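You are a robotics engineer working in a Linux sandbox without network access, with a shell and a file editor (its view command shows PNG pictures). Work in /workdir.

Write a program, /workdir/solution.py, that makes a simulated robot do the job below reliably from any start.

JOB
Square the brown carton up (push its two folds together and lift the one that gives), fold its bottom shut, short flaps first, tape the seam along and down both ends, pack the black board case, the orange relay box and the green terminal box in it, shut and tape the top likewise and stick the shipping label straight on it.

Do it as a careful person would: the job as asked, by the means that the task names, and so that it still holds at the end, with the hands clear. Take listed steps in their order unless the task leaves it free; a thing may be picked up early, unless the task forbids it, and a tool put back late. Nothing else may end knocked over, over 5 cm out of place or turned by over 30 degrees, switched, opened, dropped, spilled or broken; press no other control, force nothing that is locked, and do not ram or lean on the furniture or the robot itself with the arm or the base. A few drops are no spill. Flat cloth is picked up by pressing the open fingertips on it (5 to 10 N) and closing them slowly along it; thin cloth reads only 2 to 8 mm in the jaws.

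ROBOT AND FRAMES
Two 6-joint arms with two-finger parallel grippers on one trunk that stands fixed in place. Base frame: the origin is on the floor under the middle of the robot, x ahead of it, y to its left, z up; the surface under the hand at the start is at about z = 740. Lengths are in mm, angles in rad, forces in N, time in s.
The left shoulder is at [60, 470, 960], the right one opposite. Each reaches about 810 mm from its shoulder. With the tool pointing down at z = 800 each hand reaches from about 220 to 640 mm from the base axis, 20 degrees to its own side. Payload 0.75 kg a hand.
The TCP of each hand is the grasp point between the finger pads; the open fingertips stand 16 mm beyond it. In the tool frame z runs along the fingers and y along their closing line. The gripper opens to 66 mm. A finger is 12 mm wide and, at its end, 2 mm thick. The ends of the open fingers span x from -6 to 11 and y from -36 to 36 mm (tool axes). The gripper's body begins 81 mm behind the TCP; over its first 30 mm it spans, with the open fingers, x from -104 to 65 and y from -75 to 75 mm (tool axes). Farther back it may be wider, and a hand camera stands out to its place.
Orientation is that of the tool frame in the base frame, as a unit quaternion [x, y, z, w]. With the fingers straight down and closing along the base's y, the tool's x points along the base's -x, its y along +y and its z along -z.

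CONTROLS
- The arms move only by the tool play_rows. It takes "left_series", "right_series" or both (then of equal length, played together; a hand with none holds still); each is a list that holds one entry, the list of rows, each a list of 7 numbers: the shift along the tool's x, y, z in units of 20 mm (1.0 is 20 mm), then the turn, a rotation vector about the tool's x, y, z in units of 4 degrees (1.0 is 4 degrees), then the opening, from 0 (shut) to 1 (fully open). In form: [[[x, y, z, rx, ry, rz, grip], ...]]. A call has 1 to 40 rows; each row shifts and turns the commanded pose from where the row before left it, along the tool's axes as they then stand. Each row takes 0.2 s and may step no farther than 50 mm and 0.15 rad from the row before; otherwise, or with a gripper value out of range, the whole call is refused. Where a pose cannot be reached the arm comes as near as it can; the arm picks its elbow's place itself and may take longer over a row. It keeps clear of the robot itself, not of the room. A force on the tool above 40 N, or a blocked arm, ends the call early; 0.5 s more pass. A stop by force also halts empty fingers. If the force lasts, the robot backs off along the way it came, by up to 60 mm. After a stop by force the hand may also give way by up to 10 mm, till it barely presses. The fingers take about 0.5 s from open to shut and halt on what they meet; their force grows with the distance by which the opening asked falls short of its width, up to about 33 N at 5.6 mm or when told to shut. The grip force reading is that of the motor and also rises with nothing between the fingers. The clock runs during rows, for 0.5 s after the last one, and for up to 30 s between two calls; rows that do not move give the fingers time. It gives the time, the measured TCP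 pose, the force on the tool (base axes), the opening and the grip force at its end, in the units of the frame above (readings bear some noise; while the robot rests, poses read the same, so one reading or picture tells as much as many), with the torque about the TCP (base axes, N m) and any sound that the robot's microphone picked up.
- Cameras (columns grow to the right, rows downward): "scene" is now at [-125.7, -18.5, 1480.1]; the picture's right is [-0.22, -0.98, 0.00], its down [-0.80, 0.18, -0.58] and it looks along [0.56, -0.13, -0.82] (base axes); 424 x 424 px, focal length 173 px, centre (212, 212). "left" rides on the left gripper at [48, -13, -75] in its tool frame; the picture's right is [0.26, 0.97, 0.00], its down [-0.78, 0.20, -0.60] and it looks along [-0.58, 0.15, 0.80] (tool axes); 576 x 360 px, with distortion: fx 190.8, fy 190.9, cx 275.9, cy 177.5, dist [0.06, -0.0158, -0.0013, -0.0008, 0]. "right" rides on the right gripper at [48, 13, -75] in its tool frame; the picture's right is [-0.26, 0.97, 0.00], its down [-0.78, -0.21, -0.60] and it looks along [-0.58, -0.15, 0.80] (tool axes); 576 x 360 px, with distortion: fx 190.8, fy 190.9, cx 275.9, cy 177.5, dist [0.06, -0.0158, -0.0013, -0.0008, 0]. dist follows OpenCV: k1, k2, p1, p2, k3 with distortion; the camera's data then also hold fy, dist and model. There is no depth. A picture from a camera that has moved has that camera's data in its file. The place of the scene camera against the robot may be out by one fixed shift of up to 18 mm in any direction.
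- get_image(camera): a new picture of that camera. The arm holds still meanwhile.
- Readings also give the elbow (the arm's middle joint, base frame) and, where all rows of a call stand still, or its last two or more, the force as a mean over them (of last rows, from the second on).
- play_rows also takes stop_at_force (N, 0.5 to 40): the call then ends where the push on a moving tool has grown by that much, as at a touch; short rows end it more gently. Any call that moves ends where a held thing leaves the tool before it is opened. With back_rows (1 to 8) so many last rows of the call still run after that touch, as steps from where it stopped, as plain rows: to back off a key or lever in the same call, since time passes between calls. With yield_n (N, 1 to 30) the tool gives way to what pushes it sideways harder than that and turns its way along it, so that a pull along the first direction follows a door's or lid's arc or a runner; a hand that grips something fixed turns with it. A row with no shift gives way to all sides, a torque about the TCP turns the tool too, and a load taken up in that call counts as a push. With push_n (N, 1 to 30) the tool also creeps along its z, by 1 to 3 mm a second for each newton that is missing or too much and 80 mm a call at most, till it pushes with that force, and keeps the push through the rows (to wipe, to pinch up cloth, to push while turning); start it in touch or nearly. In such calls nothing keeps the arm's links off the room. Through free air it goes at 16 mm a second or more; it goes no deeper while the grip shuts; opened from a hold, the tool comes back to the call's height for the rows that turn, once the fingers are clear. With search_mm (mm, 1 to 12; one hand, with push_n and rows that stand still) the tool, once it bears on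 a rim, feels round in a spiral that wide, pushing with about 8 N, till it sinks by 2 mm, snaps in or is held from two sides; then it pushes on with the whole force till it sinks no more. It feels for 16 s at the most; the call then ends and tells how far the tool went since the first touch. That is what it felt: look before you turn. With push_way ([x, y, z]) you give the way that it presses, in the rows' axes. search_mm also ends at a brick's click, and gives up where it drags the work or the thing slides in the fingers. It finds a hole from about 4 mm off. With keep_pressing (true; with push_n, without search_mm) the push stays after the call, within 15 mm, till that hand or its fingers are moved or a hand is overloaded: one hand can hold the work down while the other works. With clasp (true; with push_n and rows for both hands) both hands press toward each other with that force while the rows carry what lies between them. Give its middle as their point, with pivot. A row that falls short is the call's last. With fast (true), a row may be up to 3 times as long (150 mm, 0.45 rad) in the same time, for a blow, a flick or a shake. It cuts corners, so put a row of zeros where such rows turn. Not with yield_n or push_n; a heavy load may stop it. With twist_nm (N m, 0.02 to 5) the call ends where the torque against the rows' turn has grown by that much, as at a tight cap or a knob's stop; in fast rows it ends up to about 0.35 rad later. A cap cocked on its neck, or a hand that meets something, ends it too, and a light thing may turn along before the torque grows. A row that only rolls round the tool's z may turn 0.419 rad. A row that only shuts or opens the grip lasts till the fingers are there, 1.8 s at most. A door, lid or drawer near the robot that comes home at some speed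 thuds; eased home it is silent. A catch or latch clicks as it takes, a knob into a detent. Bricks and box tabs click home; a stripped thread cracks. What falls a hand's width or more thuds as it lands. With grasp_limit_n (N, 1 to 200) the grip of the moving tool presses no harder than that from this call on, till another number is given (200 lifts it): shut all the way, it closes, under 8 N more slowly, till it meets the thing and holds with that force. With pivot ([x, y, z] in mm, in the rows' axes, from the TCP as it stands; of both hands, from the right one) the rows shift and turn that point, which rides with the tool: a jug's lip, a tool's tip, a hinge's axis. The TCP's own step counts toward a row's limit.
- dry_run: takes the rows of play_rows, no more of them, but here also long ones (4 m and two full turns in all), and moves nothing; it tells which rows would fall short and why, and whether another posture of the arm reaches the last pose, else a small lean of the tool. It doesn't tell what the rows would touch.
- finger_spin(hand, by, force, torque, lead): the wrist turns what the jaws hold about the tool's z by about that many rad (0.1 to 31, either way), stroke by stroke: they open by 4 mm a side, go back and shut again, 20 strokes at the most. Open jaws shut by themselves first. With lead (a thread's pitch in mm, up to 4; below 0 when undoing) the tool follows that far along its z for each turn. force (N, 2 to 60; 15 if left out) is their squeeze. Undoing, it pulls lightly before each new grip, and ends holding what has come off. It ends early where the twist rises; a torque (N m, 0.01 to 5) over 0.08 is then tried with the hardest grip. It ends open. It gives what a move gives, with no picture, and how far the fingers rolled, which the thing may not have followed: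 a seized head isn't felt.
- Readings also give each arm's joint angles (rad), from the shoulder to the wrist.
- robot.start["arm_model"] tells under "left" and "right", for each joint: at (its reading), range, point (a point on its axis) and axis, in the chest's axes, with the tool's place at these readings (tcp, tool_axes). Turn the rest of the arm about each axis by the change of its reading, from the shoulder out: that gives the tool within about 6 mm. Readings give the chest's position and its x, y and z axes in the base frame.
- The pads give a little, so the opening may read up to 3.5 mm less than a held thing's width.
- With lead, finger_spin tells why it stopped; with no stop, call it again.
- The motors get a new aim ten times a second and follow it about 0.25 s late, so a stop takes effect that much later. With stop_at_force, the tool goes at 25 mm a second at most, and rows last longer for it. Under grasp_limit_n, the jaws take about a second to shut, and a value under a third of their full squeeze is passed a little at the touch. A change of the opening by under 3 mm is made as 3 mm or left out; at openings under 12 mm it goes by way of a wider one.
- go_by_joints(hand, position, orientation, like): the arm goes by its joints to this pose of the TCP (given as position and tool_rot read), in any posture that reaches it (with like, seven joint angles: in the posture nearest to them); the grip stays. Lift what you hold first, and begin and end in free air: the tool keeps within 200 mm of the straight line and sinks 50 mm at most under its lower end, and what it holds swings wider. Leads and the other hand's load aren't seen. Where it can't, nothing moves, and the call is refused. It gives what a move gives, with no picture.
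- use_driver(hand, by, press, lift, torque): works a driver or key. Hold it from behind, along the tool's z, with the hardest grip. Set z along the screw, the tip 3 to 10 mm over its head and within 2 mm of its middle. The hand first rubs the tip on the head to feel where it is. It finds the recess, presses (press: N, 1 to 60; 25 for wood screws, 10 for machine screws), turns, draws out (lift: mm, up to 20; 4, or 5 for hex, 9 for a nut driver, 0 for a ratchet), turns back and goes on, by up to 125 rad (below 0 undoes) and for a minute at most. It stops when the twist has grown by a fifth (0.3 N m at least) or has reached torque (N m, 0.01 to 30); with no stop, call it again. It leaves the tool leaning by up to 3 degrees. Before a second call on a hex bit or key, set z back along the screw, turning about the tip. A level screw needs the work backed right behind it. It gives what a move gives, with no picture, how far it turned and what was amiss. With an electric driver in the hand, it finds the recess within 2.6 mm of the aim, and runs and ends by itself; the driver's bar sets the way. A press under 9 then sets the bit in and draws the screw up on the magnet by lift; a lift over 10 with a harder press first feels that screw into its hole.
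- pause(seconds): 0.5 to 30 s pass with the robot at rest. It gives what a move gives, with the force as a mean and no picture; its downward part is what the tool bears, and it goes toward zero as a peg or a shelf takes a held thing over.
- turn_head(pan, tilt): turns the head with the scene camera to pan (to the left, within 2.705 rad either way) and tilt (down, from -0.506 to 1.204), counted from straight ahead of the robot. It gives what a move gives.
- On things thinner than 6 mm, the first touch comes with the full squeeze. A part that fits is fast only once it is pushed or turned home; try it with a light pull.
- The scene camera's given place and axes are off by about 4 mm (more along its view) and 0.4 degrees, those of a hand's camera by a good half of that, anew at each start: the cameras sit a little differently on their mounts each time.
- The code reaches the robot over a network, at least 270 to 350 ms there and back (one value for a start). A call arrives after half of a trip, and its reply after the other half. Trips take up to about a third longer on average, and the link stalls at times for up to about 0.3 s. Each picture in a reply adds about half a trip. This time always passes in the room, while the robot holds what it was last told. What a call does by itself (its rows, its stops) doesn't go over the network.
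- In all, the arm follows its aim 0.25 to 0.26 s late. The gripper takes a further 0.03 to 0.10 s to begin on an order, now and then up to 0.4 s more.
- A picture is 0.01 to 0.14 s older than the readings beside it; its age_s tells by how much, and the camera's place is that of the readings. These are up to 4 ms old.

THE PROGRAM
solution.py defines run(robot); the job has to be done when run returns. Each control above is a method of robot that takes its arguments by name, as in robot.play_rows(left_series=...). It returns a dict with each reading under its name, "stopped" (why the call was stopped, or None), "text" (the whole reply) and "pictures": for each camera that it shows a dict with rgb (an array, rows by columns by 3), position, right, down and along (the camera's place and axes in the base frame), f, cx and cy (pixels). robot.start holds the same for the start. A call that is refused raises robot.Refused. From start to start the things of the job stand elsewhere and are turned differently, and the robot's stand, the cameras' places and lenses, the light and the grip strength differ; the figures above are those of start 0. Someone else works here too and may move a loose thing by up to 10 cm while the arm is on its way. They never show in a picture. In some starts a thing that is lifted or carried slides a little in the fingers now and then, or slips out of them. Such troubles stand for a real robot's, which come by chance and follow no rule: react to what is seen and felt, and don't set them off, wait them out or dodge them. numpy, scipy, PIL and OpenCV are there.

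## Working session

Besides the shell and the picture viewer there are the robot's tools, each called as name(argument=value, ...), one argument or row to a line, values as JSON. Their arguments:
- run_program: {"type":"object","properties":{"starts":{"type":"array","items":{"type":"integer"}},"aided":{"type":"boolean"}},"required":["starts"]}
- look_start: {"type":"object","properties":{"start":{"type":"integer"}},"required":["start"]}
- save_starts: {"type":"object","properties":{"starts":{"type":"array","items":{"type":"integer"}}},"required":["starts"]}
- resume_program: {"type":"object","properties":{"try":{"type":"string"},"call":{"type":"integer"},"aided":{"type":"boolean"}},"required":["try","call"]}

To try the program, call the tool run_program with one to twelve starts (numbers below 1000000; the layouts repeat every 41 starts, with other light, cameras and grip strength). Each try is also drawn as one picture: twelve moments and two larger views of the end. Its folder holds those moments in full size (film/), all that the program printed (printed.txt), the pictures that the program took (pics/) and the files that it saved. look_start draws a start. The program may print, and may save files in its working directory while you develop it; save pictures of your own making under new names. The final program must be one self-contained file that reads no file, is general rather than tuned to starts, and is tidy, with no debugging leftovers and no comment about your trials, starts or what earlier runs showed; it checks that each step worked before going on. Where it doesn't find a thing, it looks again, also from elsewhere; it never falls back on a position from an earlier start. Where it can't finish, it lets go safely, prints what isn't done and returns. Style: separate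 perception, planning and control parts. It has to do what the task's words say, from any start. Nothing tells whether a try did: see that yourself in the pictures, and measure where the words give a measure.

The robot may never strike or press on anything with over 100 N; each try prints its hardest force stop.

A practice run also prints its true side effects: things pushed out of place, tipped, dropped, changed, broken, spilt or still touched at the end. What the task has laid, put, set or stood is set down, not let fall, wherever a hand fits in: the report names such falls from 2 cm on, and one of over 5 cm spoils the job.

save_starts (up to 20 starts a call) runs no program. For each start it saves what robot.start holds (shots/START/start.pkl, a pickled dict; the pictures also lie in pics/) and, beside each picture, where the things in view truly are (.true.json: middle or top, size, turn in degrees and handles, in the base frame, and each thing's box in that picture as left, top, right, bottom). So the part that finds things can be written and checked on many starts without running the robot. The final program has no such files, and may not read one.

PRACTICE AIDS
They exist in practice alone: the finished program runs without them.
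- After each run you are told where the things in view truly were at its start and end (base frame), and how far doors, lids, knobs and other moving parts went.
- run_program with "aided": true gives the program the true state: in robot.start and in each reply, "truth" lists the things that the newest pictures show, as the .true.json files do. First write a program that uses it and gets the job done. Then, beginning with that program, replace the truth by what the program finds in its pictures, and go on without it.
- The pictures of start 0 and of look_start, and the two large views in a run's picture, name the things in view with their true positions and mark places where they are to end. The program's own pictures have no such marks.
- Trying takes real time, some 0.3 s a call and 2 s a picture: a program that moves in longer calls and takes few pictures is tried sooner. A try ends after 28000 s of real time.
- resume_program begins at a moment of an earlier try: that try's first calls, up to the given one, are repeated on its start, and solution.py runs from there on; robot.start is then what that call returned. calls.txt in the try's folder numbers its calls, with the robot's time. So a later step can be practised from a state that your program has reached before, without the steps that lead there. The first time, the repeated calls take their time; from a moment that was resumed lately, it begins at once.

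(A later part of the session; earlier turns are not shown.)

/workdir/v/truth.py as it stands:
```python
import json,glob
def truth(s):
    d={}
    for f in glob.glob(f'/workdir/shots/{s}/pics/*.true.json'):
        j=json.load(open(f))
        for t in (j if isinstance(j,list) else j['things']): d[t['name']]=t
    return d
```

```bash
cd /workdir && cat src/layout.py; cat lg; cat v/show.py; cat v/lib.py; cat v/ed.py
```

```text
# ---------------------------------------------------------------- planning: where things go
# Places (x, y, turn) at which both arms work best; the nearest one that this bench has room for is taken.
FLAT_SPOT, WORK_SPOT, PACK_SPOT = vec(405, -130, -68), vec(385, -160, -65), vec(385, -255, -110)
SHARED_SPOT, GUN_SPOT = vec(335, -35, 155), vec(460, -600, 0)
TURNING_SHIFT = vec(0, -50, 0)
ROOM_FOR_BOXES = 420                           # the bench that is wanted left of the flat carton's place
GUN_POINTS = GUN_GRIP.inv() @ points_on(GUN.hull)


def around(place, xs, ys, turns, best=np.zeros(3)):
    """Places on a lattice of steps from this one, those nearest to the best step first."""
    steps = lattice(xs, ys, turns)
    return place + steps[np.argsort(np.linalg.norm((steps - best) * vec(1, 1, 2), axis=1), kind="stable")]


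def low(*clouds):
    """Those points that are low enough to meet a thing on the bench."""
    cloud = np.vstack(clouds)
    return cloud[cloud[:, 2] < BENCH + 110]


def room_for(shape, pose, cloud):
    return distances(cloud, placed(pose, shape.hull)).min()


def squaring_sweep(flat, work):
    lying, standing = squared(flat), Carton(work, BOTTOM_UP, 88)
    body = lying.pose.inv() @ points_on(lying.blocks())
    return low(sweep(plan_squaring(flat)), points_on(flat.blocks()),
               *(pose @ body for pose in standing_poses(lying, standing, np.linspace(0, 1, 6), 0)))


def shifting_sweep(carton, start, end):
    return low(*(points_on(carton.but(place=place).blocks()) for place in np.linspace(start, end, 9)))


def turned_over(carton):
    return Carton(carton.place + TURNING_SHIFT, UPRIGHT, 90)


def turning_sweep(carton):
    goal = turned_over(carton)
    body = goal.pose.inv() @ points_on(goal.blocks())
    return low(sweep(plan_turning(carton, goal)), *(turning_pose(carton, goal, share, 0) @ body for share in np.linspace(0, 1, 13)))


def plan_folding(carton):
    """The folding of the first three flaps, all of which the left hand has to reach without letting go."""
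    plan = plan_left_flap(carton)
    for planner in (plan_right_flap, plan_front_flap):
        plan += [dict(left=stage.get("left")) for stage in planner(carton, course(plan, "left")[-1][0])]
    return plan


def plan_taping(carton, grip=GUN_GRIP):
    return (plan_taping_end(carton, grip, RIGHT) + plan_taping_seam(carton, grip, RIGHT) + plan_taping_seam(carton, grip, LEFT)
            + plan_taping_end(carton, grip, LEFT) + plan_gun_leaving(carton, grip))


def choose_gun_roll(gun, carton):
    """How far the hand has to lean to take the gun, so that its wrist lasts through the taping; and the arm's ease then."""
    return choose((6, 9, 12, 15), lambda roll: ease_of(plan_gun_grasp(gun, roll) + plan_gun_lifting(gun, carton)), 0.1)


def choose_label_turn(feeder, carton, blocks):
    """From how far to the left the hand had best take the label; and its room then."""
    def merit(turn):
        taking = plan_label_taking(feeder, turn)
        path, room = follow_plan("left", taking + plan_label_laying(label_goal(carton), turn))
        yield 200 * room
        if room > 0:
            yield min(clearances("left", path[0], hand_points(24), blocks).min(), distances(sweep(taking), blocks).min())

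    return choose((0, 20, 35, -15), merit, 25)


def grasp_merit(hand, tool, blocks):
    """How well a hand can take or leave a box at this pose: above 0 it can."""
    path, room = follow(hand, [tool.shifted(65 * Z), tool])
    if room < 0.08:
        return -1.0
    clear = min(clearances(hand, path[-1], hand_points(OPEN), blocks).min(), clearances(hand, path[-1], PALM_POINTS, FURNITURE).min())
    return min(100 * room, 2 * clear - 6, np.degrees(path[-1][2]) - 45, 25) + 15 * (-tool.R[2, 2] - 1) - 5 * (path[-1][4] < 0)


def good_picks(hand, box, pose, blocks):
    """The best few grips with which a hand can take a box at this pose, each as (merit, hand, grip)."""
    grips = [(box_grip(end, lean, camera, -share * box.size[0]), 12 * share)
             for end, lean, camera, share in itertools.product((1, -1), (15, 25, 35, 45), (1, -1), (0, 0.15, 0.3))]
    picks = [(grasp_merit(hand, pose @ grip, blocks) - cost, hand, grip) for grip, cost in grips]
    return sorted((pick for pick in picks if pick[0] > 0), key=lambda pick: -pick[0])[:7]


def pick_merit(box, pose, blocks):
    return max((pick[0] for hand in HANDS for pick in good_picks(hand, box, pose, blocks)), default=0)


def choose_packing_grip(box, pose, blocks):
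    return choose((packing_grip(box, end) for end in (1, -1)), lambda grip: grasp_merit("right", pose @ grip, blocks), 15)


class Layout:
    """Where the carton is squared, worked on and packed on this bench, where the gun rests, and the room that all this takes."""

    def __init__(self, world):
        self.world = world
        self.fixed = placed(world.places[FEEDER], FEEDER.hull) + [world.map.leaflet]
        narrow = np.clip(ROOM_FOR_BOXES + FLAT_SPOT[1] - world.map.left, 0, 60)
        self.work, _ = choose(around(WORK_SPOT, (-40, 30, 8), (-30, 0, 4), (-6, 0, 2), -narrow / 3 * Y), self.work_merits, 15)
        self.flat, _ = choose(around(FLAT_SPOT, (-45, 45, 7), (-80, 20, 6), (-8, 8, 5), -narrow * Y), self.flat_merits, 15)
        self.pack, _ = choose(around(PACK_SPOT, (-20, 50, 8), (0, 0, 1), (0, 0, 1)), self.pack_merits, 15)
        upright = Carton(self.work, UPRIGHT, 90)
        self.taken = low(squaring_sweep(Carton(self.flat), self.work), turning_sweep(Carton(self.work, BOTTOM_UP, 90, SHUT_FLAPS)),
                         shifting_sweep(upright, self.work, self.pack))

    def footing(self, carton, overhang):
        """15 for a carton that overhangs the bench by that much, and more for less."""
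        base = points_on(carton.blocks())
        return 15 + overhang + self.world.map.free(base[base[:, 2] < BENCH + 10]).min()

    def work_merits(self, place):
        bottom_up, shut = Carton(place, BOTTOM_UP, 90, SHUT_FLAPS), Carton(place, UPRIGHT, 90, SHUT_FLAPS)
        yield self.footing(shut, 35)
        yield from (14 + 200 * ease_of(plan_folding(carton)) for carton in (bottom_up, shut))
        turning = plan_turning(bottom_up, turned_over(bottom_up))
        yield from (200 * ease_of(turning), 10 + distances(sweep(turning), FURNITURE[1:]).min())
        yield distances(low(turning_sweep(bottom_up), sweep(plan_taping(shut), GUN_POINTS)), self.fixed).min()
        yield choose_label_turn(self.world.places[FEEDER], shut, shut.blocks())[1]

    def flat_merits(self, place):
        flat = Carton(place)
        yield self.footing(flat, 65)
        yield distances(points_on(flat.blocks()), self.fixed).min()
        yield 6 + 150 * ease_of(plan_standing(squared(flat), Carton(self.work, BOTTOM_UP, 88)))
        yield distances(squaring_sweep(flat, self.work), self.fixed).min()
        yield 150 * ease_of(plan_squaring(flat))

    def pack_merits(self, place):
        carton = Carton(place, UPRIGHT, 90)
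        yield self.footing(carton, 25)
        yield distances(shifting_sweep(carton, self.work, place), self.fixed).min()

    def suits(self, flat):
        """Whether the flat carton can be squared where it lies."""
        return ((np.abs(flat.place - self.flat) < (45, 35, 12)).all()
                and min(self.flat_merits(flat.place)) > min(15, *self.flat_merits(self.flat)) - 7)

    def stroke(self, flat, end):
        """The plan that drags the flat carton to the end, with both hands if it has to turn; None if there is none."""
        boxes, turned = self.world.blocks(Carton, GUN), flat.pose.gap(end.pose)[1] > 1

        def holds(hand):
            for spot in lattice((-90, 240, 7), (-95, 95, 5), (7, 7, 1)):
                plan = plan_dragging(hand, spot, flat.place, end.place)
                ends = np.array([resting(*carton.place) @ spot for carton in (flat, end)])
                path, room = follow_plan(hand, plan)
                if room > 0.06 and min(q[2] for q in path) > 0.8 and self.world.map.free(ends).min() > 15:
                    cloud = sweep(plan)
                    if distances(cloud, self.fixed).min() > 8:
                        yield plan, ends, 150 * (distances(cloud, boxes).min() < 12) + 600 * max(0, 0.15 - room, 1 - path[0][2])

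        def merit(group):
            ends, cost = np.array([ends for _, ends, _ in group]), sum(cost for *_, cost in group)
            apart = (ends[0] - ends[-1])[:, 1].min()
            return apart - np.linalg.norm(ends[:, 0].mean(0) - flat.pose.p) - cost if apart > 110 or not turned else -np.inf

        before, meanwhile = (distances(shifting_sweep(flat, flat.place, c.place), self.fixed).min() for c in (flat, end))
        if meanwhile > min(before - 2, 5) and (turned or flat.pose.gap(end.pose)[0] > 8):
            options = [list(holds(hand)) for hand in HANDS]
            group, _ = choose(itertools.product(*options) if turned else zip(sum(options, [])), merit, np.inf)
            return group and together([plan for plan, *_ in group])

    def choose_drag(self, flat):
        """The next stroke that brings the flat carton nearer to its place, as a plan; and the carton after it."""
        home, turn = Carton(self.flat).pose.p, np.clip(wrap(self.flat[2] - flat.place[2]), -45, 45)
        shared = home + (-100 - self.flat[1]) * Y          # both hands reach it there

        def moved(middle, degrees=0):
            shift = LEVEL * (middle - flat.pose.p)
            return flat.but(place=place_of(resting(*flat.place).turned(rot(Z, degrees), flat.pose.p).shifted(shift)))

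        def turns(middle):
            return (moved(goal, share * turn) for share in (1, 0.5) for goal in (home, shared, (home + middle) / 2, middle))

        ends = [moved(home), moved((home + flat.pose.p) / 2)]
        if not self.suits(ends[0]):
            stops = (moved(middle) for middle in around(shared, (-60, 20, 5), (-180, 0, 7), (0, 0, 1)))
            ends = itertools.chain(turns(flat.pose.p), (stop for stop in stops if self.stroke(flat, stop)
                                                        and any(self.stroke(stop, end) for end in turns(stop.pose.p))))
        for end in itertools.chain(ends, [moved(flat.pose.p + (home - flat.pose.p) * X)]):
            if plan := self.stroke(flat, end):
                return plan, end
        raise Trouble("no hand can drag the flat carton")

    def choose_gun_rest(self, gun, cloud):
        """A place for the gun, out of a cloud of points, from which it can be worked: where it lies, if that will do."""
        carton, others = Carton(self.work, BOTTOM_UP, 90, SHUT_FLAPS), self.world.blocks(GUN) + self.fixed

        def merit(pose):
            hull = placed(pose, GUN.hull)
            room = min(distances(cloud, hull).min() + (3 if pose is gun else -3), self.world.map.free(points_on(hull)).min() + 15)
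            if room < 0 or pose is gun:
                return min(room, 200 * choose_gun_roll(pose, carton)[1])
            way = np.vstack([step @ points_on(GUN.hull) for step in between(gun, pose, 30, 10)])
            return min(room, 200 * choose_gun_roll(pose, carton)[1], distances(way, others).min() + 15)

        places = around(GUN_SPOT, (-40, 60, 6), (-60, 80, 8), (-10, 10, 3))
        return choose([gun] + [resting(*place) for place in places], merit, 15)[0]

    def choose_nudge(self, box):
        """A stroke that drags a box, which no hand can take, to where one can; and the box's pose after it."""
        pose, blocks = self.world.places[box], self.world.blocks(box) + self.fixed
        start, hull = place_of(pose), points_on(box.hull)

        def merit(option):
            hand, end, spot = option
            way = np.vstack([resting(*place) @ hull for place in np.linspace(start, end, 8)])
            yield 8 + 4 * (distances(way, blocks).min() - min(distances(pose @ hull, blocks).min(), 10))
            yield 18 + self.world.map.free(resting(*end) @ hull).min()
            plan = plan_dragging(hand, spot, start, end)
            path, room = follow_plan(hand, plan)
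            yield min(100 * room, np.degrees(path[0][2]) - 35) if room > 0 else -1
            yield min(distances(sweep(plan), blocks).min(), clearances(hand, path[0], PALM_POINTS, blocks).min())
            yield pick_merit(box, resting(*end), blocks)

        options = itertools.product(around(start, (-160, 60, 12), (-140, 140, 15), (0, 0, 1)), HANDS,
                                    box.size * lattice((-0.25, 0.25, 3), (0, 0, 1), (1, 1, 1))[[1, 0, 2]])
        (hand, end, spot), most = choose(((hand, end, spot) for end, hand, spot in options), merit, 7.5)
        if most <= 0:
            raise Trouble(f"no hand can take the {box.name}")
        return plan_dragging(hand, spot, start, end), resting(*end)

    def choose_move(self, box, places, wanted):
        """A hand, a grip and a goal for moving a box to the first free one of the places that is wanted; None if there is none."""
        pose, blocks = self.world.places[box], self.world.blocks(box) + self.fixed
        picks = sorted(good_picks("left", box, pose, blocks) + good_picks("right", box, pose, blocks), key=lambda pick: -pick[0])
        later = self.world.blocks(box, Carton) + self.fixed + Carton(self.pack, UPRIGHT, 90).blocks()

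        def leaves_room(goal):
            """Whether the box at the goal, and those next to it, can be taken again."""
            hull = placed(goal, box.hull)
            return pick_merit(box, goal, later) > 3 and all(
                pick_merit(other, at, self.world.blocks(box, other) + hull) > 0 for other, at in self.world.places.items()
                if other in BOXES and other is not box and room_for(other, at, points_on(hull)) < 45)

        def options():
            for place in places:
                goal = resting(*place)
                points = goal @ points_on(box.hull)
                if (self.world.map.free(points).min() > -12 and distances(points, blocks).min() > 12
                        and wanted(goal) and leaves_room(goal)):
                    yield from ((merit, hand, grip, goal @ Pose(R=rot(Z, turn))) for merit, hand, grip in picks for turn in (0, 180))

        best, merit = choose(options(), lambda o: min(o[0], grasp_merit(o[1], o[3] @ o[2], blocks)), min(12, picks[0][0]))
        return best[1:] if merit > 0 else None

    def choose_handing(self, box):
        """A move that takes a box to where the right hand can take it for packing, and the left one can reach."""
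        blocks = self.world.blocks(box) + self.fixed
        return self.choose_move(box, around(SHARED_SPOT, (-30, 90, 9), (-60, 60, 9), (-40, 40, 5)),
                                lambda goal: choose_packing_grip(box, goal, blocks)[1] > 10)

    def choose_parking(self, box, cloud):
        """A move that takes a box out of a cloud of points, for good if it can; or else to where the left hand can take it on."""
        pose, whole = self.world.places[box], np.vstack([cloud, self.taken])
        places = lattice((280, 620, 18), (-470, 370, 43), (0, 150, 6))
        places = places[np.argsort(np.linalg.norm(places[:, :2] - pose.p[:2], axis=1), kind="stable")]
        return (self.choose_move(box, places, lambda goal: room_for(box, goal, whole) > 18)
                or self.choose_move(box, places, lambda goal: room_for(box, goal, cloud) > 18)
                or (None if good_picks("left", box, pose, self.world.blocks(box)) else self.choose_handing(box)))
#!/usr/bin/env python3
"""lg RUN [FROM [TO]] : whole log between calls; lg RUN s|e : summary / events only. RUN: last, 58, 58_17, _17 ; 58* = all starts"""
import sys,os,glob,re,time
ds=glob.glob('/workdir/runs/*'); num=lambda d:int(os.path.basename(d).split('_')[0]); run=sys.argv[1]; a=sys.argv[2:]
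if run.startswith('_'): ds=[max((d for d in ds if d.endswith('_start'+run[1:])),key=num)]
elif '_' in run: x,y=run.split('_'); ds=[d for d in ds if num(d)==int(x) and d.endswith('_start'+y)]
elif '-' in run: x,y=run.split('-'); ds=sorted(d for d in ds if int(x)<=num(d)<=int(y))
else: n=max(map(num,ds)) if run=='last' else int(run); ds=sorted(d for d in ds if num(d)==n)
mode=a.pop(0) if a and a[0] in 'se' else ''; lo=int(a[0]) if a else 0; hi=int(a[1]) if len(a)>1 else 10**9
print(time.strftime('%T'))
for d in ds:
    print('==',os.path.basename(d)); n=0; step=''
    for l in open(d+'/log.txt'):
        m=re.match(r'!?[#*](\d+)',l) or re.search(r'^@.*#(\d+)',l)
        if m: n=int(m.group(1))
        if not lo<=n<=hi or mode and l[0]=='#' or mode=='e' and l[0]=='*' and ' NO' not in l and 'layout' not in l: continue
        l=re.sub(' +',' ',l.rstrip())[:200]
        if mode=='e' and l[0]=='@' and l[:4]!='@end': step=l; continue
        if step and l[:4]!='@end': print(step)
        step=''; print(l)
"""show.py RUN cols scale calls... [o]  (o: overlay what the world held after the look); a:b ranges; cameras by s/l/r suffix"""
import sys; sys.path.insert(0,'/workdir/v')
from lib import *
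run,cols,sc=sys.argv[1],int(sys.argv[2]),float(sys.argv[3]); a=sys.argv[4:]; over='o' in a; zoom=[float(x[1:]) for x in a if x[0]=='z']; at=[vec(*map(float,x[1:].split(','))) for x in a if x[0]=='@']
a=[x for x in a if x[0] not in 'oz@']
def want(n,cam):
    for x in a:
        c=x[-1] if x[-1] in 'slr' else None; x=x.rstrip('slr')
        if (c is None or c==cam[0]) and (int(x.split(':')[0] or 0)<=n<=int(x.split(':')[1] or 9999) if ':' in x else int(x)==n): return True
pics={}; after={}
for r in records(run):
    if r[0]=='start': start0=r[2]
    if r[0]=='call' and r[2]=='get_image' and want(r[1],r[3]['camera']): pics[r[1]]=(r[3]['camera'],r[4]['pictures'][r[3]['camera']])
    if r[0]=='eye':
        for n in range(r[3],r[1]+1):
            if n in pics and (n>r[3] or r[7]): after[n]=r[6]
W,H=int(576*sc),int(360*sc); ims=[]
for n,(cam,p) in pics.items():
    im=p['rgb']; M=np.array([[sc,0,(sc-1)/2],[0,sc,(sc-1)/2]]); v=View(p); focus=at[0] if at else vec(420,-150,800)
    if n in after:
        job=Job(types.SimpleNamespace(start=start0)); restore(job,after[n]); v=View(p,job.rig.mounts[cam],job.rig.arms.get(cam))
    if cam=='scene' or zoom:
        u=v.project(focus[None])[0]; k=W/(p['f']*(1000 if cam=='scene' and not zoom else zoom[0])/np.linalg.norm(focus-v.pose.p)); M=np.array([[k,0,W/2-k*u[0]],[0,k,H/2-k*u[1]]])
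    if cam!='scene' and p['down'][2]>-.3: M=-M; M[:,2]+=(W,H)
    im=cv2.warpAffine(im,M,(W,H),flags=cv2.INTER_CUBIC)
    if over and n in after:
        Wd=job.world; models=[s.painted(pose) for s,pose in Wd.places.items()]+[s.painted(job.rig.arms[h].pose@g.inv()) for h,(s,g) in Wd.loads.items()]+([Wd.carton.painted()] if Wd.carton else [])
        for m in models:
            for paint in m:
                o=Outline(m,paint,v.pose.p,[],8.); P=o.points[(o.points-v.pose.p)@v.pose.R[:,2]>10]
                for u in v.project(P)@M[:,:2].T+M[:,2]: cv2.circle(im,tuple(map(int,u.round())),1,(255,0,0),-1)
    cv2.putText(im,'#%d %s'%(n,cam[0]),(4,14),0,.5,(255,255,0),1,cv2.LINE_AA); ims.append(im)
tile(ims,min(cols,len(ims))); print(list(pics))
import sys; sys.path.insert(0,'/workdir/v')
from truth import truth
import pickle,glob,time,types
for _f in open('/workdir/src/ORDER').read().split()+['dev']: exec(compile(open('/workdir/src/%s.py'%_f).read(),_f,'exec'))
def save(im,n='/workdir/v/a.png'): cv2.imwrite(n,im[:,:,::-1])
def start(s): return pickle.load(open(f'/workdir/shots/{s}/start.pkl','rb'))
def overlay(v,painted,k=1.5,reach=4,spacing=6.):
    k=k*(3 if v.camera=='scene' else 1); im=cv2.resize(v.rgb.clip(0,255).astype(np.uint8),None,fx=k,fy=k,interpolation=cv2.INTER_CUBIC); px=lambda u:tuple(int(round(x)) for x in (u+.5)*k-.5)
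    pts=[]
    for paint in painted:
        o=Outline(painted,paint,v.pose.p,v.hidden,spacing)
        if not len(o.points): continue
        pts.append(o.points)
        for u in v.project(o.points[(o.points-v.pose.p)@v.pose.R[:,2]>10]): cv2.circle(im,px(u),1,(255,0,0),-1)
        if len(PAINTS[paint])>1:
            uv,_,f,_=find_edges(v,v.pose,o,reach)
            for u in uv[f]: cv2.circle(im,px(u),1,(0,255,0),-1)
    if v.camera=='scene':
        k0=k/3; W,H=int(576*k0),int(360*k0); c=px(v.project(np.vstack(pts).mean(0))) if pts else (W,H); x=int(np.clip(c[0]-W//2,0,im.shape[1]-W)); y=int(np.clip(c[1]-H//2,0,im.shape[0]-H)); im=im[y:y+H,x:x+W]
    return np.ascontiguousarray(im)
def tile(ims,cols,name='/workdir/v/a.png'):
    H=min(i.shape[0] for i in ims); W=min(i.shape[1] for i in ims); ims=[i[:H,:W] for i in ims]
    while len(ims)%cols: ims.append(0*ims[0])
    save(np.vstack([np.hstack(ims[i:i+cols]) for i in range(0,len(ims),cols)]),name)
def looks(run,names=None,calls=None):
    """for each recorded look: (n, name, job as it was before, args, kwargs, truth); the job's robot replays the pictures"""
    pics={}
    for r in records(run):
        if r[0]=='start': start0=r[2]
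        if r[0]=='call' and r[2]=='get_image': pics[r[1]]=r[2:]; pics.pop(r[1]-45,None)
        if r[0]=='eye' and (names is None or r[2] in names) and (calls is None or r[1] in calls):
            _,n,name,n0,args,before,after,view=r; a,k=loads(args); tap=Tap(None,start0,pics,n0-view); job=Job(tap); restore(job,before)
            if view: a[0]=job.rig.look(a[0])
            job.after=loads(after)[2]
            yield n,name,job,a,k,{t['name']:t for t in (pics[n][2].get('truth') or [])} if n in pics else {}
__all__=[k for k in list(globals()) if not k.startswith('__')]
def sub(f,*pairs):
    p='/workdir/src/%s.py'%f; s=open(p).read()
    for a,b in zip(pairs[::2],pairs[1::2]):
        assert s.count(a)==1,(f,s.count(a),a); s=s.replace(a,b)
    open(p,'w').write(s)
def redef(f,head,new):
    """replace the def/class that begins with head (with its indentation) by new"""
    import re
    p='/workdir/src/%s.py'%f; s=open(p).read(); assert s.count('\n'+head)==1,(f,head,s.count('\n'+head)); i=s.index('\n'+head)+1; ind=len(head)-len(head.lstrip())
    m=re.search(r'\n+(?= {0,%d}\S)'%ind,s[i:]); j=i+m.start() if m else len(s.rstrip('\n'))
    s=s[:i]+new.strip('\n')+s[j:] if new else s[:i].rstrip('\n')+s[j:]
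    open(p,'w').write(s)
```

```bash
cd /workdir && cat src/vision.py src/see.py
```

```text
# ---------------------------------------------------------------- perception: cameras, outlines and patterns
# For each paint: its colour; the mix of channels that is high on it; the least of that inside and the most outside;
# and how bright what lies outside has to be for an edge to count.
PAINTS = {"card": ((150, 120, 80), (1, 0, -1), 15, 8, 60), "orange": ((190, 105, 30), (1, 0, -2), 25, 25, 45),
          "green": ((35, 125, 60), (-1, 2, -1), 45, 45, 45), "blue": ((30, 80, 140), (0, -2, 2), 36, 38, 0),
          "tape": ((190, 115, 35), (1, 0, -1), 50, 80, 0),
          "black": ((30, 32, 36), (-0.3, -0.4, -0.3), -70, -50, 0), "white": ((225, 225, 215), (0.3, 0.3, 0.4), 130, 200, 0),
          "print": ((205, 205, 185),), "hub": ((50, 95, 150),), "steel": ((90, 95, 100),), "roller": ((90, 60, 25),),
          "bench": ((125, 150, 162),)}
CORNERS = np.array(list(itertools.product((-1, 1), repeat=3)))
OPPONENTS = np.array([(0.25, 0.25, 0.25), (0.8, 0, -0.8), (-0.5, 1, -0.5)], np.float32).T


class View:
    """A picture and the camera that took it; hidden are blocks that may stand in its way."""

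    def __init__(self, picture, mount=Pose(), arm=None, hidden=()):
        self.rgb = cv2.GaussianBlur(np.asarray(picture["rgb"], np.float32), (0, 0), 0.7)
        self.focal = vec(picture["f"], picture.get("fy", picture["f"]))
        self.centre = vec(picture["cx"], picture["cy"])
        self.dist = np.array(picture.get("dist", np.zeros(5)), float)
        self.given = Pose(picture["position"], axes(picture["along"], x=np.array(picture["right"], float)))
        self.camera, self.pose, self.hidden = "scene", self.given @ mount, list(hidden)
        if arm is not None:
            self.camera, self.q_read = arm.hand, arm.q_read
            self.on_tool = tool_pose(arm.hand, arm.q_read).inv() @ self.given
            self.pose = self.calibrated(arm.zero, mount)

    def coarse(self):
        """The view at half its size, in which the soft edges of what is near the lens are sharp."""
        view = copy.copy(self)
        view.rgb, view.focal, view.centre = cv2.pyrDown(self.rgb), self.focal / 2, self.centre / 2
        return view

    def calibrated(self, zero, mount):
        if self.camera == "scene":
            return self.given @ mount
        return tool_pose(self.camera, self.q_read + zero) @ self.on_tool @ mount

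    def project(self, points, pose=None):
        pose = pose or self.pose
        c = (points - pose.p) @ pose.R
        depth = np.maximum(c[..., 2], 1e-3)
        x, y = c[..., 0] / depth, c[..., 1] / depth
        k1, k2, p1, p2, k3 = self.dist
        r2 = np.minimum(x * x + y * y, 4.2)
        gain = 1 + r2 * (k1 + r2 * (k2 + r2 * k3))
        bent = np.stack([x * gain + 2 * p1 * x * y + p2 * (r2 + 2 * x * x),
                         y * gain + p1 * (r2 + 2 * y * y) + 2 * p2 * x * y], -1)
        return np.clip(self.centre + self.focal * bent, -1e4, 1e4)

    def sample(self, uv):
        """The colours at rows of pixels; black outside the picture."""
        uv = uv.astype(np.float32)
        return cv2.remap(self.rgb, uv[..., 0], uv[..., 1], cv2.INTER_LINEAR)

    def colours(self, points):
        """The colours at these points, and which of them can be seen."""
        rgb = self.sample(self.project(points)[None])[0]
        return rgb, (rgb.max(1) > 35) & ~self.hides(points)

    def hides(self, points):
        return rays_hit(self.hidden, self.pose.p, points.reshape(-1, 3), 1).reshape(points.shape[:-1])

    def from_above(self, height, low, high, scale):
        """The picture as a map of the bench, right for what lies at that height; and each cell's place."""
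        x, y = np.meshgrid(np.arange(low[0], high[0], scale), np.arange(low[1], high[1], scale), indexing="ij")
        places = np.stack([x, y, np.full_like(x, height)], -1)
        return self.sample(self.project(places)), places


def rays_hit(blocks, eye, points, limit=np.inf):
    """Whether the rays from the eye through the points meet a block (pose, half size); limit 1 is at the point."""
    hit = np.zeros(len(points), bool)
    for pose, half in blocks:
        origin, way = (eye - pose.p) @ pose.R, (points - eye) @ pose.R
        way[np.abs(way) < 1e-9] = 1e-9
        a, b = (-half - 1e-3 - origin) / way, (half + 1e-3 - origin) / way
        enter, leave = np.maximum.reduce(list(np.minimum(a, b).T)), np.minimum.reduce(list(np.maximum(a, b).T))
        hit |= (enter < leave) & (enter < limit) & (leave > 0)
    return hit


class Outline:
    """Points on the outline of the blocks of one paint as an eye sees it, each tied to its block."""

    def __init__(self, painted, paint, eye, hidden, spacing):
        self.paint, blocks, found = paint, painted[paint], [np.zeros((0, 14))]
        for index, (pose, half) in enumerate(blocks):
            origin = (eye - pose.p) @ pose.R
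            for a, side_b, side_c in itertools.product(range(3), (-1, 1), (-1, 1)):
                b, c = (a + 1) % 3, (a + 2) % 3
                sees_b, sees_c = side_b * origin[b] > half[b], side_c * origin[c] > half[c]
                if half[a] < spacing / 2 or sees_b == sees_c:
                    continue
                count = int(2 * half[a] / spacing)
                local = np.zeros((count, 3))
                local[:, a] = half[a] * ((2 * np.arange(count) + 1) / count - 1)
                local[:, b], local[:, c] = side_b * half[b], side_c * half[c]
                out = np.cross(np.eye(3)[a], local - origin)
                out *= (np.sign(side_b * out[:, b] + side_c * out[:, c]) / np.linalg.norm(out, axis=1))[:, None]
                shown = c if sees_b else b
                rim = 2 * half[shown] * np.abs(out[:, shown]) * (half[shown] < 2)
                found.append(np.column_stack([np.full(count, index), local, pose @ local, out @ pose.R.T,
                                              np.tile(pose.R[:, a], (count, 1)), rim]))
        found = np.vstack(found)
        points, out = found[:, 4:7], found[:, 7:10]
        distance = np.linalg.norm(points - eye, axis=1)[:, None]
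        before = hidden + [item for other in painted if other != paint for item in painted[other]]
        found = found[~(rays_hit(blocks, eye, points + 0.3 * out) | rays_hit(blocks, eye, points + 0.02 * distance * out)
                        | rays_hit(before, eye, points, 0.97))]
        self.index, self.local, self.points = found[:, 0].astype(int), found[:, 1:4], found[:, 4:7]
        self.out, self.along = found[:, 7:10], found[:, 10:13]
        self.rim = found[:, 13]                # how broad a board's cut edge shows beside the point

    def moved(self, painted):
        blocks = painted[self.paint]
        R, p = np.array([pose.R for pose, _ in blocks]), np.array([pose.p for pose, _ in blocks])
        return np.einsum("nij,nj->ni", R[self.index], self.local) + p[self.index]


def find_edges(view, pose, outline, reach):
    """Near each outline point, the place where its paint ends: pixels, normals, which were found and which in view."""
    _, mix, inside, outside, lit = PAINTS[outline.paint]
    uv = view.project(outline.points, pose)
    tangent = view.project(outline.points + 0.5 * outline.along, pose) - uv
    normal = tangent[:, ::-1] * vec(-1, 1) / (np.linalg.norm(tangent, axis=1)[:, None] + 1e-9)
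    normal *= np.sign(((view.project(outline.points + 0.5 * outline.out, pose) - uv) * normal).sum(1))[:, None]
    steps = np.arange(-reach - 3, reach + 3.01, 0.5)
    line = uv[:, None] + normal[:, None] * steps[None, :, None]
    rgb = view.sample(line)
    framed = ((line > 1) & (line < vec(*view.rgb.shape[1::-1]) - 2)).all(2)
    ink, value = np.where(framed, rgb @ vec(*mix), np.nan), rgb.mean(2)
    fall = np.nan_to_num(ink[:, :-4] - ink[:, 4:], nan=-1)
    fall[:, :4] = fall[:, -4:] = -1
    n, i = np.arange(len(uv)), np.clip(fall.argmax(1), 1, fall.shape[1] - 4)
    before, peak, after = fall[n, i - 1], fall[n, i], fall[n, i + 1]
    offset = steps[i + 2] + 0.25 * (before - after) / np.minimum(before - 2 * peak + after, -1e-6)
    inner, outer = np.maximum(i - 3, 0), i + 7
    in_view = framed[:, len(steps) // 2] & ((outline.points - pose.p) @ pose.R[:, 2] > 20)
    found = (in_view & (peak > 12) & (before > 0) & (after > 0) & (ink[n, inner] > inside) & (ink[n, outer] < outside)
             & (value[n, outer] >= lit))
    return uv + normal * offset[:, None], normal, found, in_view


def fit_outline(views, model, guess, spread, reaches=(12, 8, 5, 3), cameras=None, spacing=6.0):
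    """Fit model(parameters) -> painted blocks to the edges in the views; spread is how far each may be off the guess.

    Gives the parameters and, for each view, how many outline points agree and how many are in view."""
    cameras = cameras or (lambda _: [view.pose for view in views])
    guess, spread, x = np.array(guess, float), np.array(spread, float), np.zeros(len(guess))
    for reach in reaches:
        painted, matches = model(guess + x * spread), []
        for number, (view, pose) in enumerate(zip(views, cameras(guess + x * spread))):
            for paint in (paint for paint in painted if len(PAINTS[paint]) > 1):
                outline = Outline(painted, paint, pose.p, view.hidden, spacing)
                if len(outline.points):
                    pixels = reach if view.camera != "scene" else max(2, reach / 3)
                    uv, normal, found, in_view = find_edges(view, pose, outline, pixels)
                    blur = view.focal[0] * outline.rim / np.linalg.norm(outline.points - pose.p, axis=1)
                    matches.append((number, outline, uv, normal, found / (1 + 2 * blur), in_view))

        def misses(x):
            painted, poses = model(guess + x * spread), cameras(guess + x * spread)
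            return [((views[number].project(outline.moved(painted), poses[number]) - uv) * normal).sum(1) * weight
                    for number, outline, uv, normal, weight, _ in matches] + [np.zeros(1)]

        scale = reach / 6
        for _ in range(3):
            miss = np.concatenate(misses(x))
            slopes = np.column_stack([np.concatenate(misses(x + 1e-3 * e)) - miss for e in np.eye(len(x))]) / 1e-3
            trust = 1 / (1 + (miss / scale) ** 2) / (1 + scale) ** 2
            information = slopes.T @ (trust[:, None] * slopes) + np.eye(len(x))
            x = x - np.linalg.solve(information, slopes.T @ (trust * miss) + x)
    counts = np.zeros((len(views), 2), int)
    for miss, (number, *_, weight, in_view) in zip(misses(x), matches):
        counts[number] += ((np.abs(miss) < 1.5 * weight) & (weight > 0)).sum(), in_view.sum()
    return guess + x * spread, counts


def draw_pattern(painted, eye, centre, scale):
    """The blocks as a map at the centre's height shows them to the eye, on a strip of bench; and where that is drawn."""
    spots = {paint: [eye[:2] + ((corners - eye) * ((centre[2] - eye[2]) / (corners[:, 2:] - eye[2])))[:, :2] - centre[:2]
                     for pose, half in blocks for corners in [pose @ (CORNERS * half)]] for paint, blocks in painted.items()}
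    half = (np.abs(np.vstack(sum(spots.values(), []))).max(0) / scale).astype(int) + 5
    canvas = np.zeros((*(3 * (2 * half + 1)), 4), np.float32)
    canvas[..., :3] = PAINTS["bench"][0]
    for paint, hulls in spots.items():
        for spot in hulls:
            cells = np.round(16 * (3 * (spot / scale + half) + 1))[:, ::-1].astype(np.int32)
            cv2.fillConvexPoly(canvas, cv2.convexHull(cells), (*PAINTS[paint][0], 1), shift=4)
    canvas = cv2.GaussianBlur(cv2.resize(canvas, None, fx=1 / 3, fy=1 / 3, interpolation=cv2.INTER_AREA), (0, 0), 4 / scale)
    return canvas[..., :3] @ OPPONENTS, cv2.dilate(np.float32(canvas[..., 3] > 0.3), np.ones((7, 7))), half


def match_pattern(view, model, height, middle, spread, turns, scale):
    """The place, within spread of the middle, and the turn at which model(x, y, turn) is likest to the view; and how like."""
    patterns = [draw_pattern(model(*middle, turn), view.pose.p, vec(*middle, height), scale) for turn in turns]
    border = np.max([half for *_, half in patterns], axis=0)
    cells = border + np.ceil(spread / scale).astype(int)
    image, places = view.from_above(height, middle - scale * cells, middle + scale * (cells + 0.5), scale)
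    image[view.hides(places) | (image.max(2) == 0)] = PAINTS["bench"][0]
    image = image @ OPPONENTS
    best = (None, -1.0)
    for turn, (pattern, mask, half) in zip(turns, patterns):
        (top, left), (bottom, right) = border - half, image.shape[:2] - border + half
        likeness = cv2.matchTemplate(image[top:bottom, left:right], pattern, cv2.TM_CCOEFF_NORMED, mask=mask)
        likeness[~(np.abs(likeness) <= 1)] = 0
        _, peak, _, (column, row) = cv2.minMaxLoc(likeness)
        if peak > best[1]:
            best = (np.r_[middle + scale * (vec(row, column) - cells + border), turn], peak)
    return best


def search(view, model, height, middle, spread, turns):
    """Where the view shows model(x, y, turn), within spread of the middle, and how like it that is (1 at the most)."""
    place, _ = match_pattern(view, model, height, middle, spread, turns, 5.0)
    place, _ = match_pattern(view, model, height, place[:2], vec(60, 60), turns, 5.0)
    place, _ = match_pattern(view, model, height, place[:2], vec(18, 18), place[2] + np.arange(-12, 13, 4), 3.0)
    return match_pattern(view, model, height, place[:2], vec(6, 6), place[2] + np.arange(-4, 4.1, 1), 2.0)
# ---------------------------------------------------------------- perception: the things on the bench
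ZERO_SPREAD = np.radians(vec(2, 2, 2, 4, 3, 3))
MOUNT_SPREAD = vec(2.3, 2.3, 4, 0.25, 0.25, 0.25)
HEAD_SPREAD = vec(11, 11, 12, 0.4, 0.4, 0.4)
WHOLE_BENCH = vec(485, -180), vec(235, 570)    # its middle and half its size
BENCH_PARTS = [(vec(485, y), vec(235, 150)) for y in (240, -40, -320, -600)]
NEARBY = vec(130, 130)


def small_pose(x):
    return Pose(x[:3], from_rotvec(np.radians(x[3:])))


def agreement(counts, least=20):
    """The share of an outline that the views bear out."""
    agree, in_view = counts.sum(0)
    return agree / max(in_view, least)


def calibrate(views, carton):
    """From views of the flat carton: each camera's joint zeros and mount, the carton, and how well each view agrees."""
    def parts(p):
        return {"left": (p[3:9], small_pose(p[9:15])), "right": (p[15:21], small_pose(p[21:27])), "scene": (None, small_pose(p[27:]))}

    def cameras(p):
        found = parts(p)
        return [view.calibrated(*found[view.camera]) for view in views]

    spread = np.r_[15, 15, 3, ZERO_SPREAD, MOUNT_SPREAD, ZERO_SPREAD, MOUNT_SPREAD, HEAD_SPREAD]
    p, counts = fit_outline(views, lambda p: carton.but(place=p[:3]).painted(), np.r_[carton.place, np.zeros(30)], spread,
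                            (36, 28, 20, 14, 10, 6, 4, 3), cameras)
    for view, pose in zip(views, cameras(p)):
        view.pose = pose
    return parts(p), carton.but(place=p[:3]), counts[:, 0] / np.maximum(counts[:, 1], 30)


def other_way_round(flat):
    return flat.but(place=np.r_[(resting(*flat.place) @ (WIDTH * X))[:2], wrap(flat.place[2] + 180)])


def slot_darkness(views, flat):
    """How much darker than the card the views are where the flat carton's slots ought to be."""
    slot = lattice((WIDTH - LENGTH / 2, 0, 1), (60, 115, 12), (12, 0, 1))
    slots, ratios = np.vstack([slot, slot * vec(1, -1, 1)]), [1.0]
    for view in views:
        rgb, seen = zip(*(view.colours(resting(*flat.place) @ (slots + offset * X)) for offset in (-16, 16, -3, -1, 1, 3)))
        value = np.mean(rgb, axis=2)
        ratios += list((value[2:].min(0) / (value[:2].min(0) + 1))[seen[0] & seen[1]])
    return 1 - np.median(ratios)


def search_carton(view, carton, middle, spread, turns):
    place, likeness = search(view, lambda *p: carton.but(place=p).painted(), carton.pose.p[2], middle, spread, turns)
    return carton.but(place=place), likeness


def fit_carton(views, carton, give=5.0):
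    """The carton as the views show it near where it is thought to be, its corner within give degrees; and their agreement."""
    def changed(p):
        return carton.but(place=p[:3], angle=p[3], upper=tuple(p[4:]))

    flaps = np.where((np.array(carton.upper) > 80) | (carton.stance == LYING), 0.1, 6)
    p, counts = fit_outline(views, lambda p: changed(p).painted(), np.r_[carton.place, carton.angle, carton.upper],
                            np.r_[12, 12, 4, give, flaps], (30, 20, 12, 7, 4, 3))
    return changed(p), agreement(counts, 60)


def search_thing(view, shape, middle, spread):
    place, likeness = search(view, lambda *p: shape.painted(resting(*p)), BENCH + 0.8 * shape.size[2], middle, spread,
                             np.arange(0, shape.period, 12.0))
    return resting(*place), likeness


def fit_thing(views, shape, pose):
    """A thing that lies level, as the views show it near that pose; and their agreement."""
    p, counts = fit_outline(views, lambda p: shape.painted(pose @ Pose((*p[:2], 0), rot(Z, p[2]))), np.zeros(3), vec(5, 5, 4),
                            (20, 14, 9, 6, 4, 3), spacing=4.0)
    return pose @ Pose((*p[:2], 0), rot(Z, p[2])), agreement(counts)


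def fit_gun_grip(views, tool, grip):
    """The tool's pose on the gun that it holds; the gun mostly pivots about the closing line. And the views' agreement."""
    last = grip.inv() @ GUN_GRIP
    guess = np.r_[last.p, np.degrees(rotvec(last.R))] * vec(1, 0, 1, 0, 1, 0)
    p, counts = fit_outline(views, lambda p: GUN.painted(tool @ small_pose(p) @ GUN_GRIP.inv()), guess, vec(5, 1, 4, 2, 7, 1),
                            (24, 16, 10, 6, 4, 3), spacing=4.0)
    return GUN_GRIP @ small_pose(p).inv(), agreement(counts)


def share_of(views, points, paint):
    """The share of those points in sight that have the colour of tape, of card or of print; NaN if few are in sight."""
    rgb, seen = (np.concatenate(part) for part in zip(*(view.colours(points) for view in views)))
    blueness = (rgb[seen, 2] + 1) / (rgb[seen, 0] + 1)
    low, high = {"tape": (0, 0.36), "card": (0.3, 0.75), "print": (0.75, 1.12)}[paint]
    return np.mean((blueness > low) & (blueness < high)) if seen.sum() > len(points) / 4 else np.nan


def tape_spots(carton):
    """Points that the tape has to cover: on the seam, on the left end and on the right end."""
    down = lattice((LENGTH / 2 + BOARD, 0, 1), (-8, 8, 3), (-42, -14, 6))
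    return [carton.top @ points for points in (lattice((-100, 100, 21), (-8, 8, 3), (0, 0, 1)), down * vec(-1, 1, 1), down)]


class BenchMap:
    """The bench top as a view shows it round the things on it, given as points, and the leaflet that stands at its back."""
    LOW, HIGH, CELL = vec(100, -1000), vec(900, 550), 5.0

    def __init__(self, view, things):
        rgb, places = view.from_above(BENCH, self.LOW, self.HIGH, self.CELL)
        value = rgb.sum(2) + 1
        tint = (rgb[..., 2] - rgb[..., 0]) / value
        covered = rays_hit([(pose, half + 14) for pose, half in view.hidden], view.pose.p, places.reshape(-1, 3)).reshape(tint.shape)
        x, y = places[..., 0], places[..., 1]
        middle = ~covered & (np.abs(x - 450) < 130) & (np.abs(y + 250) < 420) & (tint > 0.03)
        bare = (np.abs(tint - np.median(tint[middle])) < 0.042) & (value > 0.5 * np.median(value[middle]))
        other = cv2.morphologyEx(np.uint8(~bare & ~covered), cv2.MORPH_OPEN, np.ones((9, 15))) > 0
        back = other & (x > 520) & (y > -480) & (y < 60)
        foot = x[back].min() if back.any() else self.HIGH[0]
        side = y[back & (x < foot + 70)].max() if back.any() else 0
        self.leaflet = Pose((foot, side - 230, BENCH), rot(Y, 27)) @ Pose((100, 0, 120)), vec(100, 230, 180)
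        _, patches = cv2.connectedComponents(cv2.morphologyEx(np.uint8(bare & ~covered), cv2.MORPH_OPEN, np.ones((5, 5))))
        top = places[np.isin(patches, patches[middle & (patches > 0)])]
        self.near, self.left = np.percentile(top[:, 0], 0.5) - 5, max(top[:, 1].max() + 5, things[:, 1].max() - 10)

    def free(self, points):
        """How far each point lies within the bench's near and left edges."""
        return np.minimum(points[:, 0] - self.near, self.left - points[:, 1])


class World:
    """What is known of the bench: the carton, the things that rest on it and the things in the hands."""

    def __init__(self):
        self.carton, self.map = None, None
        self.places = {}                       # a shape's pose
        self.loads = {}                        # for a hand: a shape and the tool's pose on it

    def blocks(self, *without):
        blocks = [] if self.carton is None or Carton in without else self.carton.blocks()
        return blocks + [item for shape, pose in self.places.items() if shape not in without for item in placed(pose, shape.hull)]

    def load(self, hand, tool, *without):
        """The blocks of what a hand holds when its tool is there."""
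        shape, grip = self.loads.get(hand, (None, None))
        return [] if shape is None or shape in without else placed(tool @ grip.inv(), shape.hull)
```

```bash
cd /workdir && ls runs | tail -14; for s in 2 1; do ./lg 59_$s | grep -v '^#[0-9]* \(scene\|left\|right\)$' | awk '/^@2/{p=1} p{print; n++} n>75{exit}' | grep -v '^\*.*\(thing\|closely\)' | tail -32; done
```

```text
058_start17
058_start2
059_start0
059_start1
059_start13
059_start14
059_start19
059_start2
059_start25
059_start27
059_start3
059_start30
059_start5
059_start8
#93 L(367 8 824) e(-1 3 -0)0
#94 R(321 -498 1273) e(-3 -1 5)1
#95 R(491 -367 850) e(1 -1 0)0
#96 L(369 3 827) e(1 -2 3)0
#97 L(367 3 824) e(-0 -2 -0)1
#98 L(369 7 825) e(1 2 0)0
*99 carton ly (408 -121 -72) a2 (0 0 -0 0) err(2 1 -1 0) a2 f0.99
#100 L(369 7 825) e(0 2 0)1 R(491 -366 849) e(0 -0 -1)0
#101 L(372 2 770) e(2 -0 1)0 R(488 -360 790) e(-1 -1 1)0
#102 L(371 1 758) e(2 1 1)0 R(486 -357 777) e(-2 0 -1)0
#103 L(369 -1 757) e(-1 -1 -0)0 R(489 -356 778) e(1 1 -0)0
#104 L(372 -7 757) e(-0 0 -0)0 R(487 -347 780) e(3 0 1)0
#105 L(371 -9 758) e(-1 -1 0)0 F(-3 13 1) R(486 -345 780) e(2 2 3)1 F(10 -15 -2)
#106 L(370 -9 757) e(-2 -2 -0)1 F(-1 8 0) R(483 -345 794) e(-1 1 -1)1 F(7 -15 -5) Lw=7
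#107 L(370 -9 757) e(-2 -1 -0)1 F(-6 15 2) R(483 -341 814) e(-0 2 2)1 F(12 -13 -3) Lw=15
#108 L(370 -13 758) e(-4 1 0)0 F(-11 20 3) R(483 -336 840) e(0 5 3)1 F(7 -8 -4) |carton (406 -127 742) y-72 t0 Lw=26
#109 L(378 -33 757) e(-3 -0 -1)1 F(3 -3 -1) R(469 -301 904) e(-1 3 1)1 F(3 -2 -5) |carton (413 -150 743) y-72 t1 Lw=61
#110 L(353 58 883) e(1 3 -4)0 R(433 -187 907) e(3 -4 -3)1 F(-5 -7 5) |carton (382 -40 805) y-73 t36 Lw=92
#111 L(339 118 883) e(5 9 -5)1 R(444 -163 865) e(31 -33 2)4 F(1 -19 10) |carton (373 23 805) y-69 t35 Lw=69
#112 R(454 -250 924) e(2 0 1)1 |carton (362 33 766) y-70 t13 Lw=33
#113 L(335 98 951) e(-2 0 -1)0 R(463 -279 962) e(0 2 1)1
#114 L(323 498 1266) e(-1 1 -2)0
*115 carton ly (417 49 -69) a10 (0 0 -0 -0) err(57 14 -37 1) a33 f0.03 f0.13 s0.38 f0.27 s0.41 f0.57 3s
! at square_up:2171
! Trouble: the carton's corner stands at 10 degrees
#116 R(473 -308 1015) e(1 1 2)0
#117 L(286 495 1312) e(0 2 -2)0
#118 R(324 -495 1269) e(-0 2 1)1
#119 L(322 499 1268) e(-2 2 1)0
@2 square the carton up (#119, 288 s, cpu 22)
*120 carton ly (377 44 -76) a31 (0 -0 -0 -0) f0.59 f0.57 f0.71
#121 L(349 172 826) e(2 -1 1)0
#87 R(309 -71 793) e(-1 -0 -0)0
#88 R(307 -74 763) e(-3 -3 -3)1
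#89 R(307 -73 762) e(-3 -2 -3)1 g49.3
#90 R(311 -70 816) e(1 1 1)0 F(8 8 -7) g49.3 |orange (306 -66 810) y-179 t1
#91 R(417 24 815) e(-1 -1 -0)0 g49.3 |orange (413 32 809) y60 t1
#92 R(417 26 814) e(-1 0 -1)1 g49.3
#93 R(416 26 777) e(-2 1 -1)0 g49.3 |orange (412 34 771) y60 t1
#94 R(418 26 777) e(0 -0 -0)0 g49.3 |orange (415 33 771) y60 t1
#95 R(417 25 765) e(-0 -1 -1)1 g49.3 |orange (414 32 758) y60 t1
#96 R(418 27 765) e(1 1 -0)0
#97 R(419 26 834) e(2 0 4)1
#98 R(323 -497 1270) e(-1 -0 3)0
#100 L(323 497 1269) e(-1 0 1)0
#101 L(412 -129 831) e(-0 0 1)0
#102 R(321 -497 1269) e(-3 -1 1)0
#103 R(423 -468 834) e(-0 2 1)0
#104 L(412 -129 829) e(-1 0 -2)1 R(423 -470 832) e(-1 -0 -1)0
#105 L(413 -129 834) e(1 1 3)0
#106 L(413 -129 829) e(0 -0 -1)0
*107 carton ly (418 -228 -88) a2 (0 -0 -0 0) err(-0 -5 -0 -0) a2 f0.99
#108 L(414 -131 761) e(1 -2 1)1 F(-8 12 16) R(425 -473 765) e(1 -3 3)1 F(-2 -2 24)
#109 L(362 -106 766) e(-7 -9 5)1 F(5 -11 3) R(493 -425 764) e(0 -10 1)1 F(-11 -5 17) |carton (400 -196 745) y-66 t2
#110 L(368 -97 826) e(-1 0 -4)1 R(493 -416 834) e(0 -2 1)0 |carton (401 -194 742) y-66 t0
#111 L(324 496 1268) e(-0 -1 0)0
#112 R(322 -496 1268) e(-2 0 1)0
*113 carton ly (401 -199 -66) a2 (0 -0 0 0) f0.97
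#118 L(350 -77 823) e(-0 -0 -2)0
#119 R(322 -497 1270) e(-2 -0 2)0
#120 R(507 -435 853) e(1 1 2)1
#121 L(351 -77 827) e(1 0 2)0 R(504 -436 850) e(-2 -0 -1)1
#122 L(349 -76 824) e(-1 1 -0)0 R(508 -436 853) e(1 -0 2)0
#123 R(506 -437 850) e(0 -1 -1)0
```

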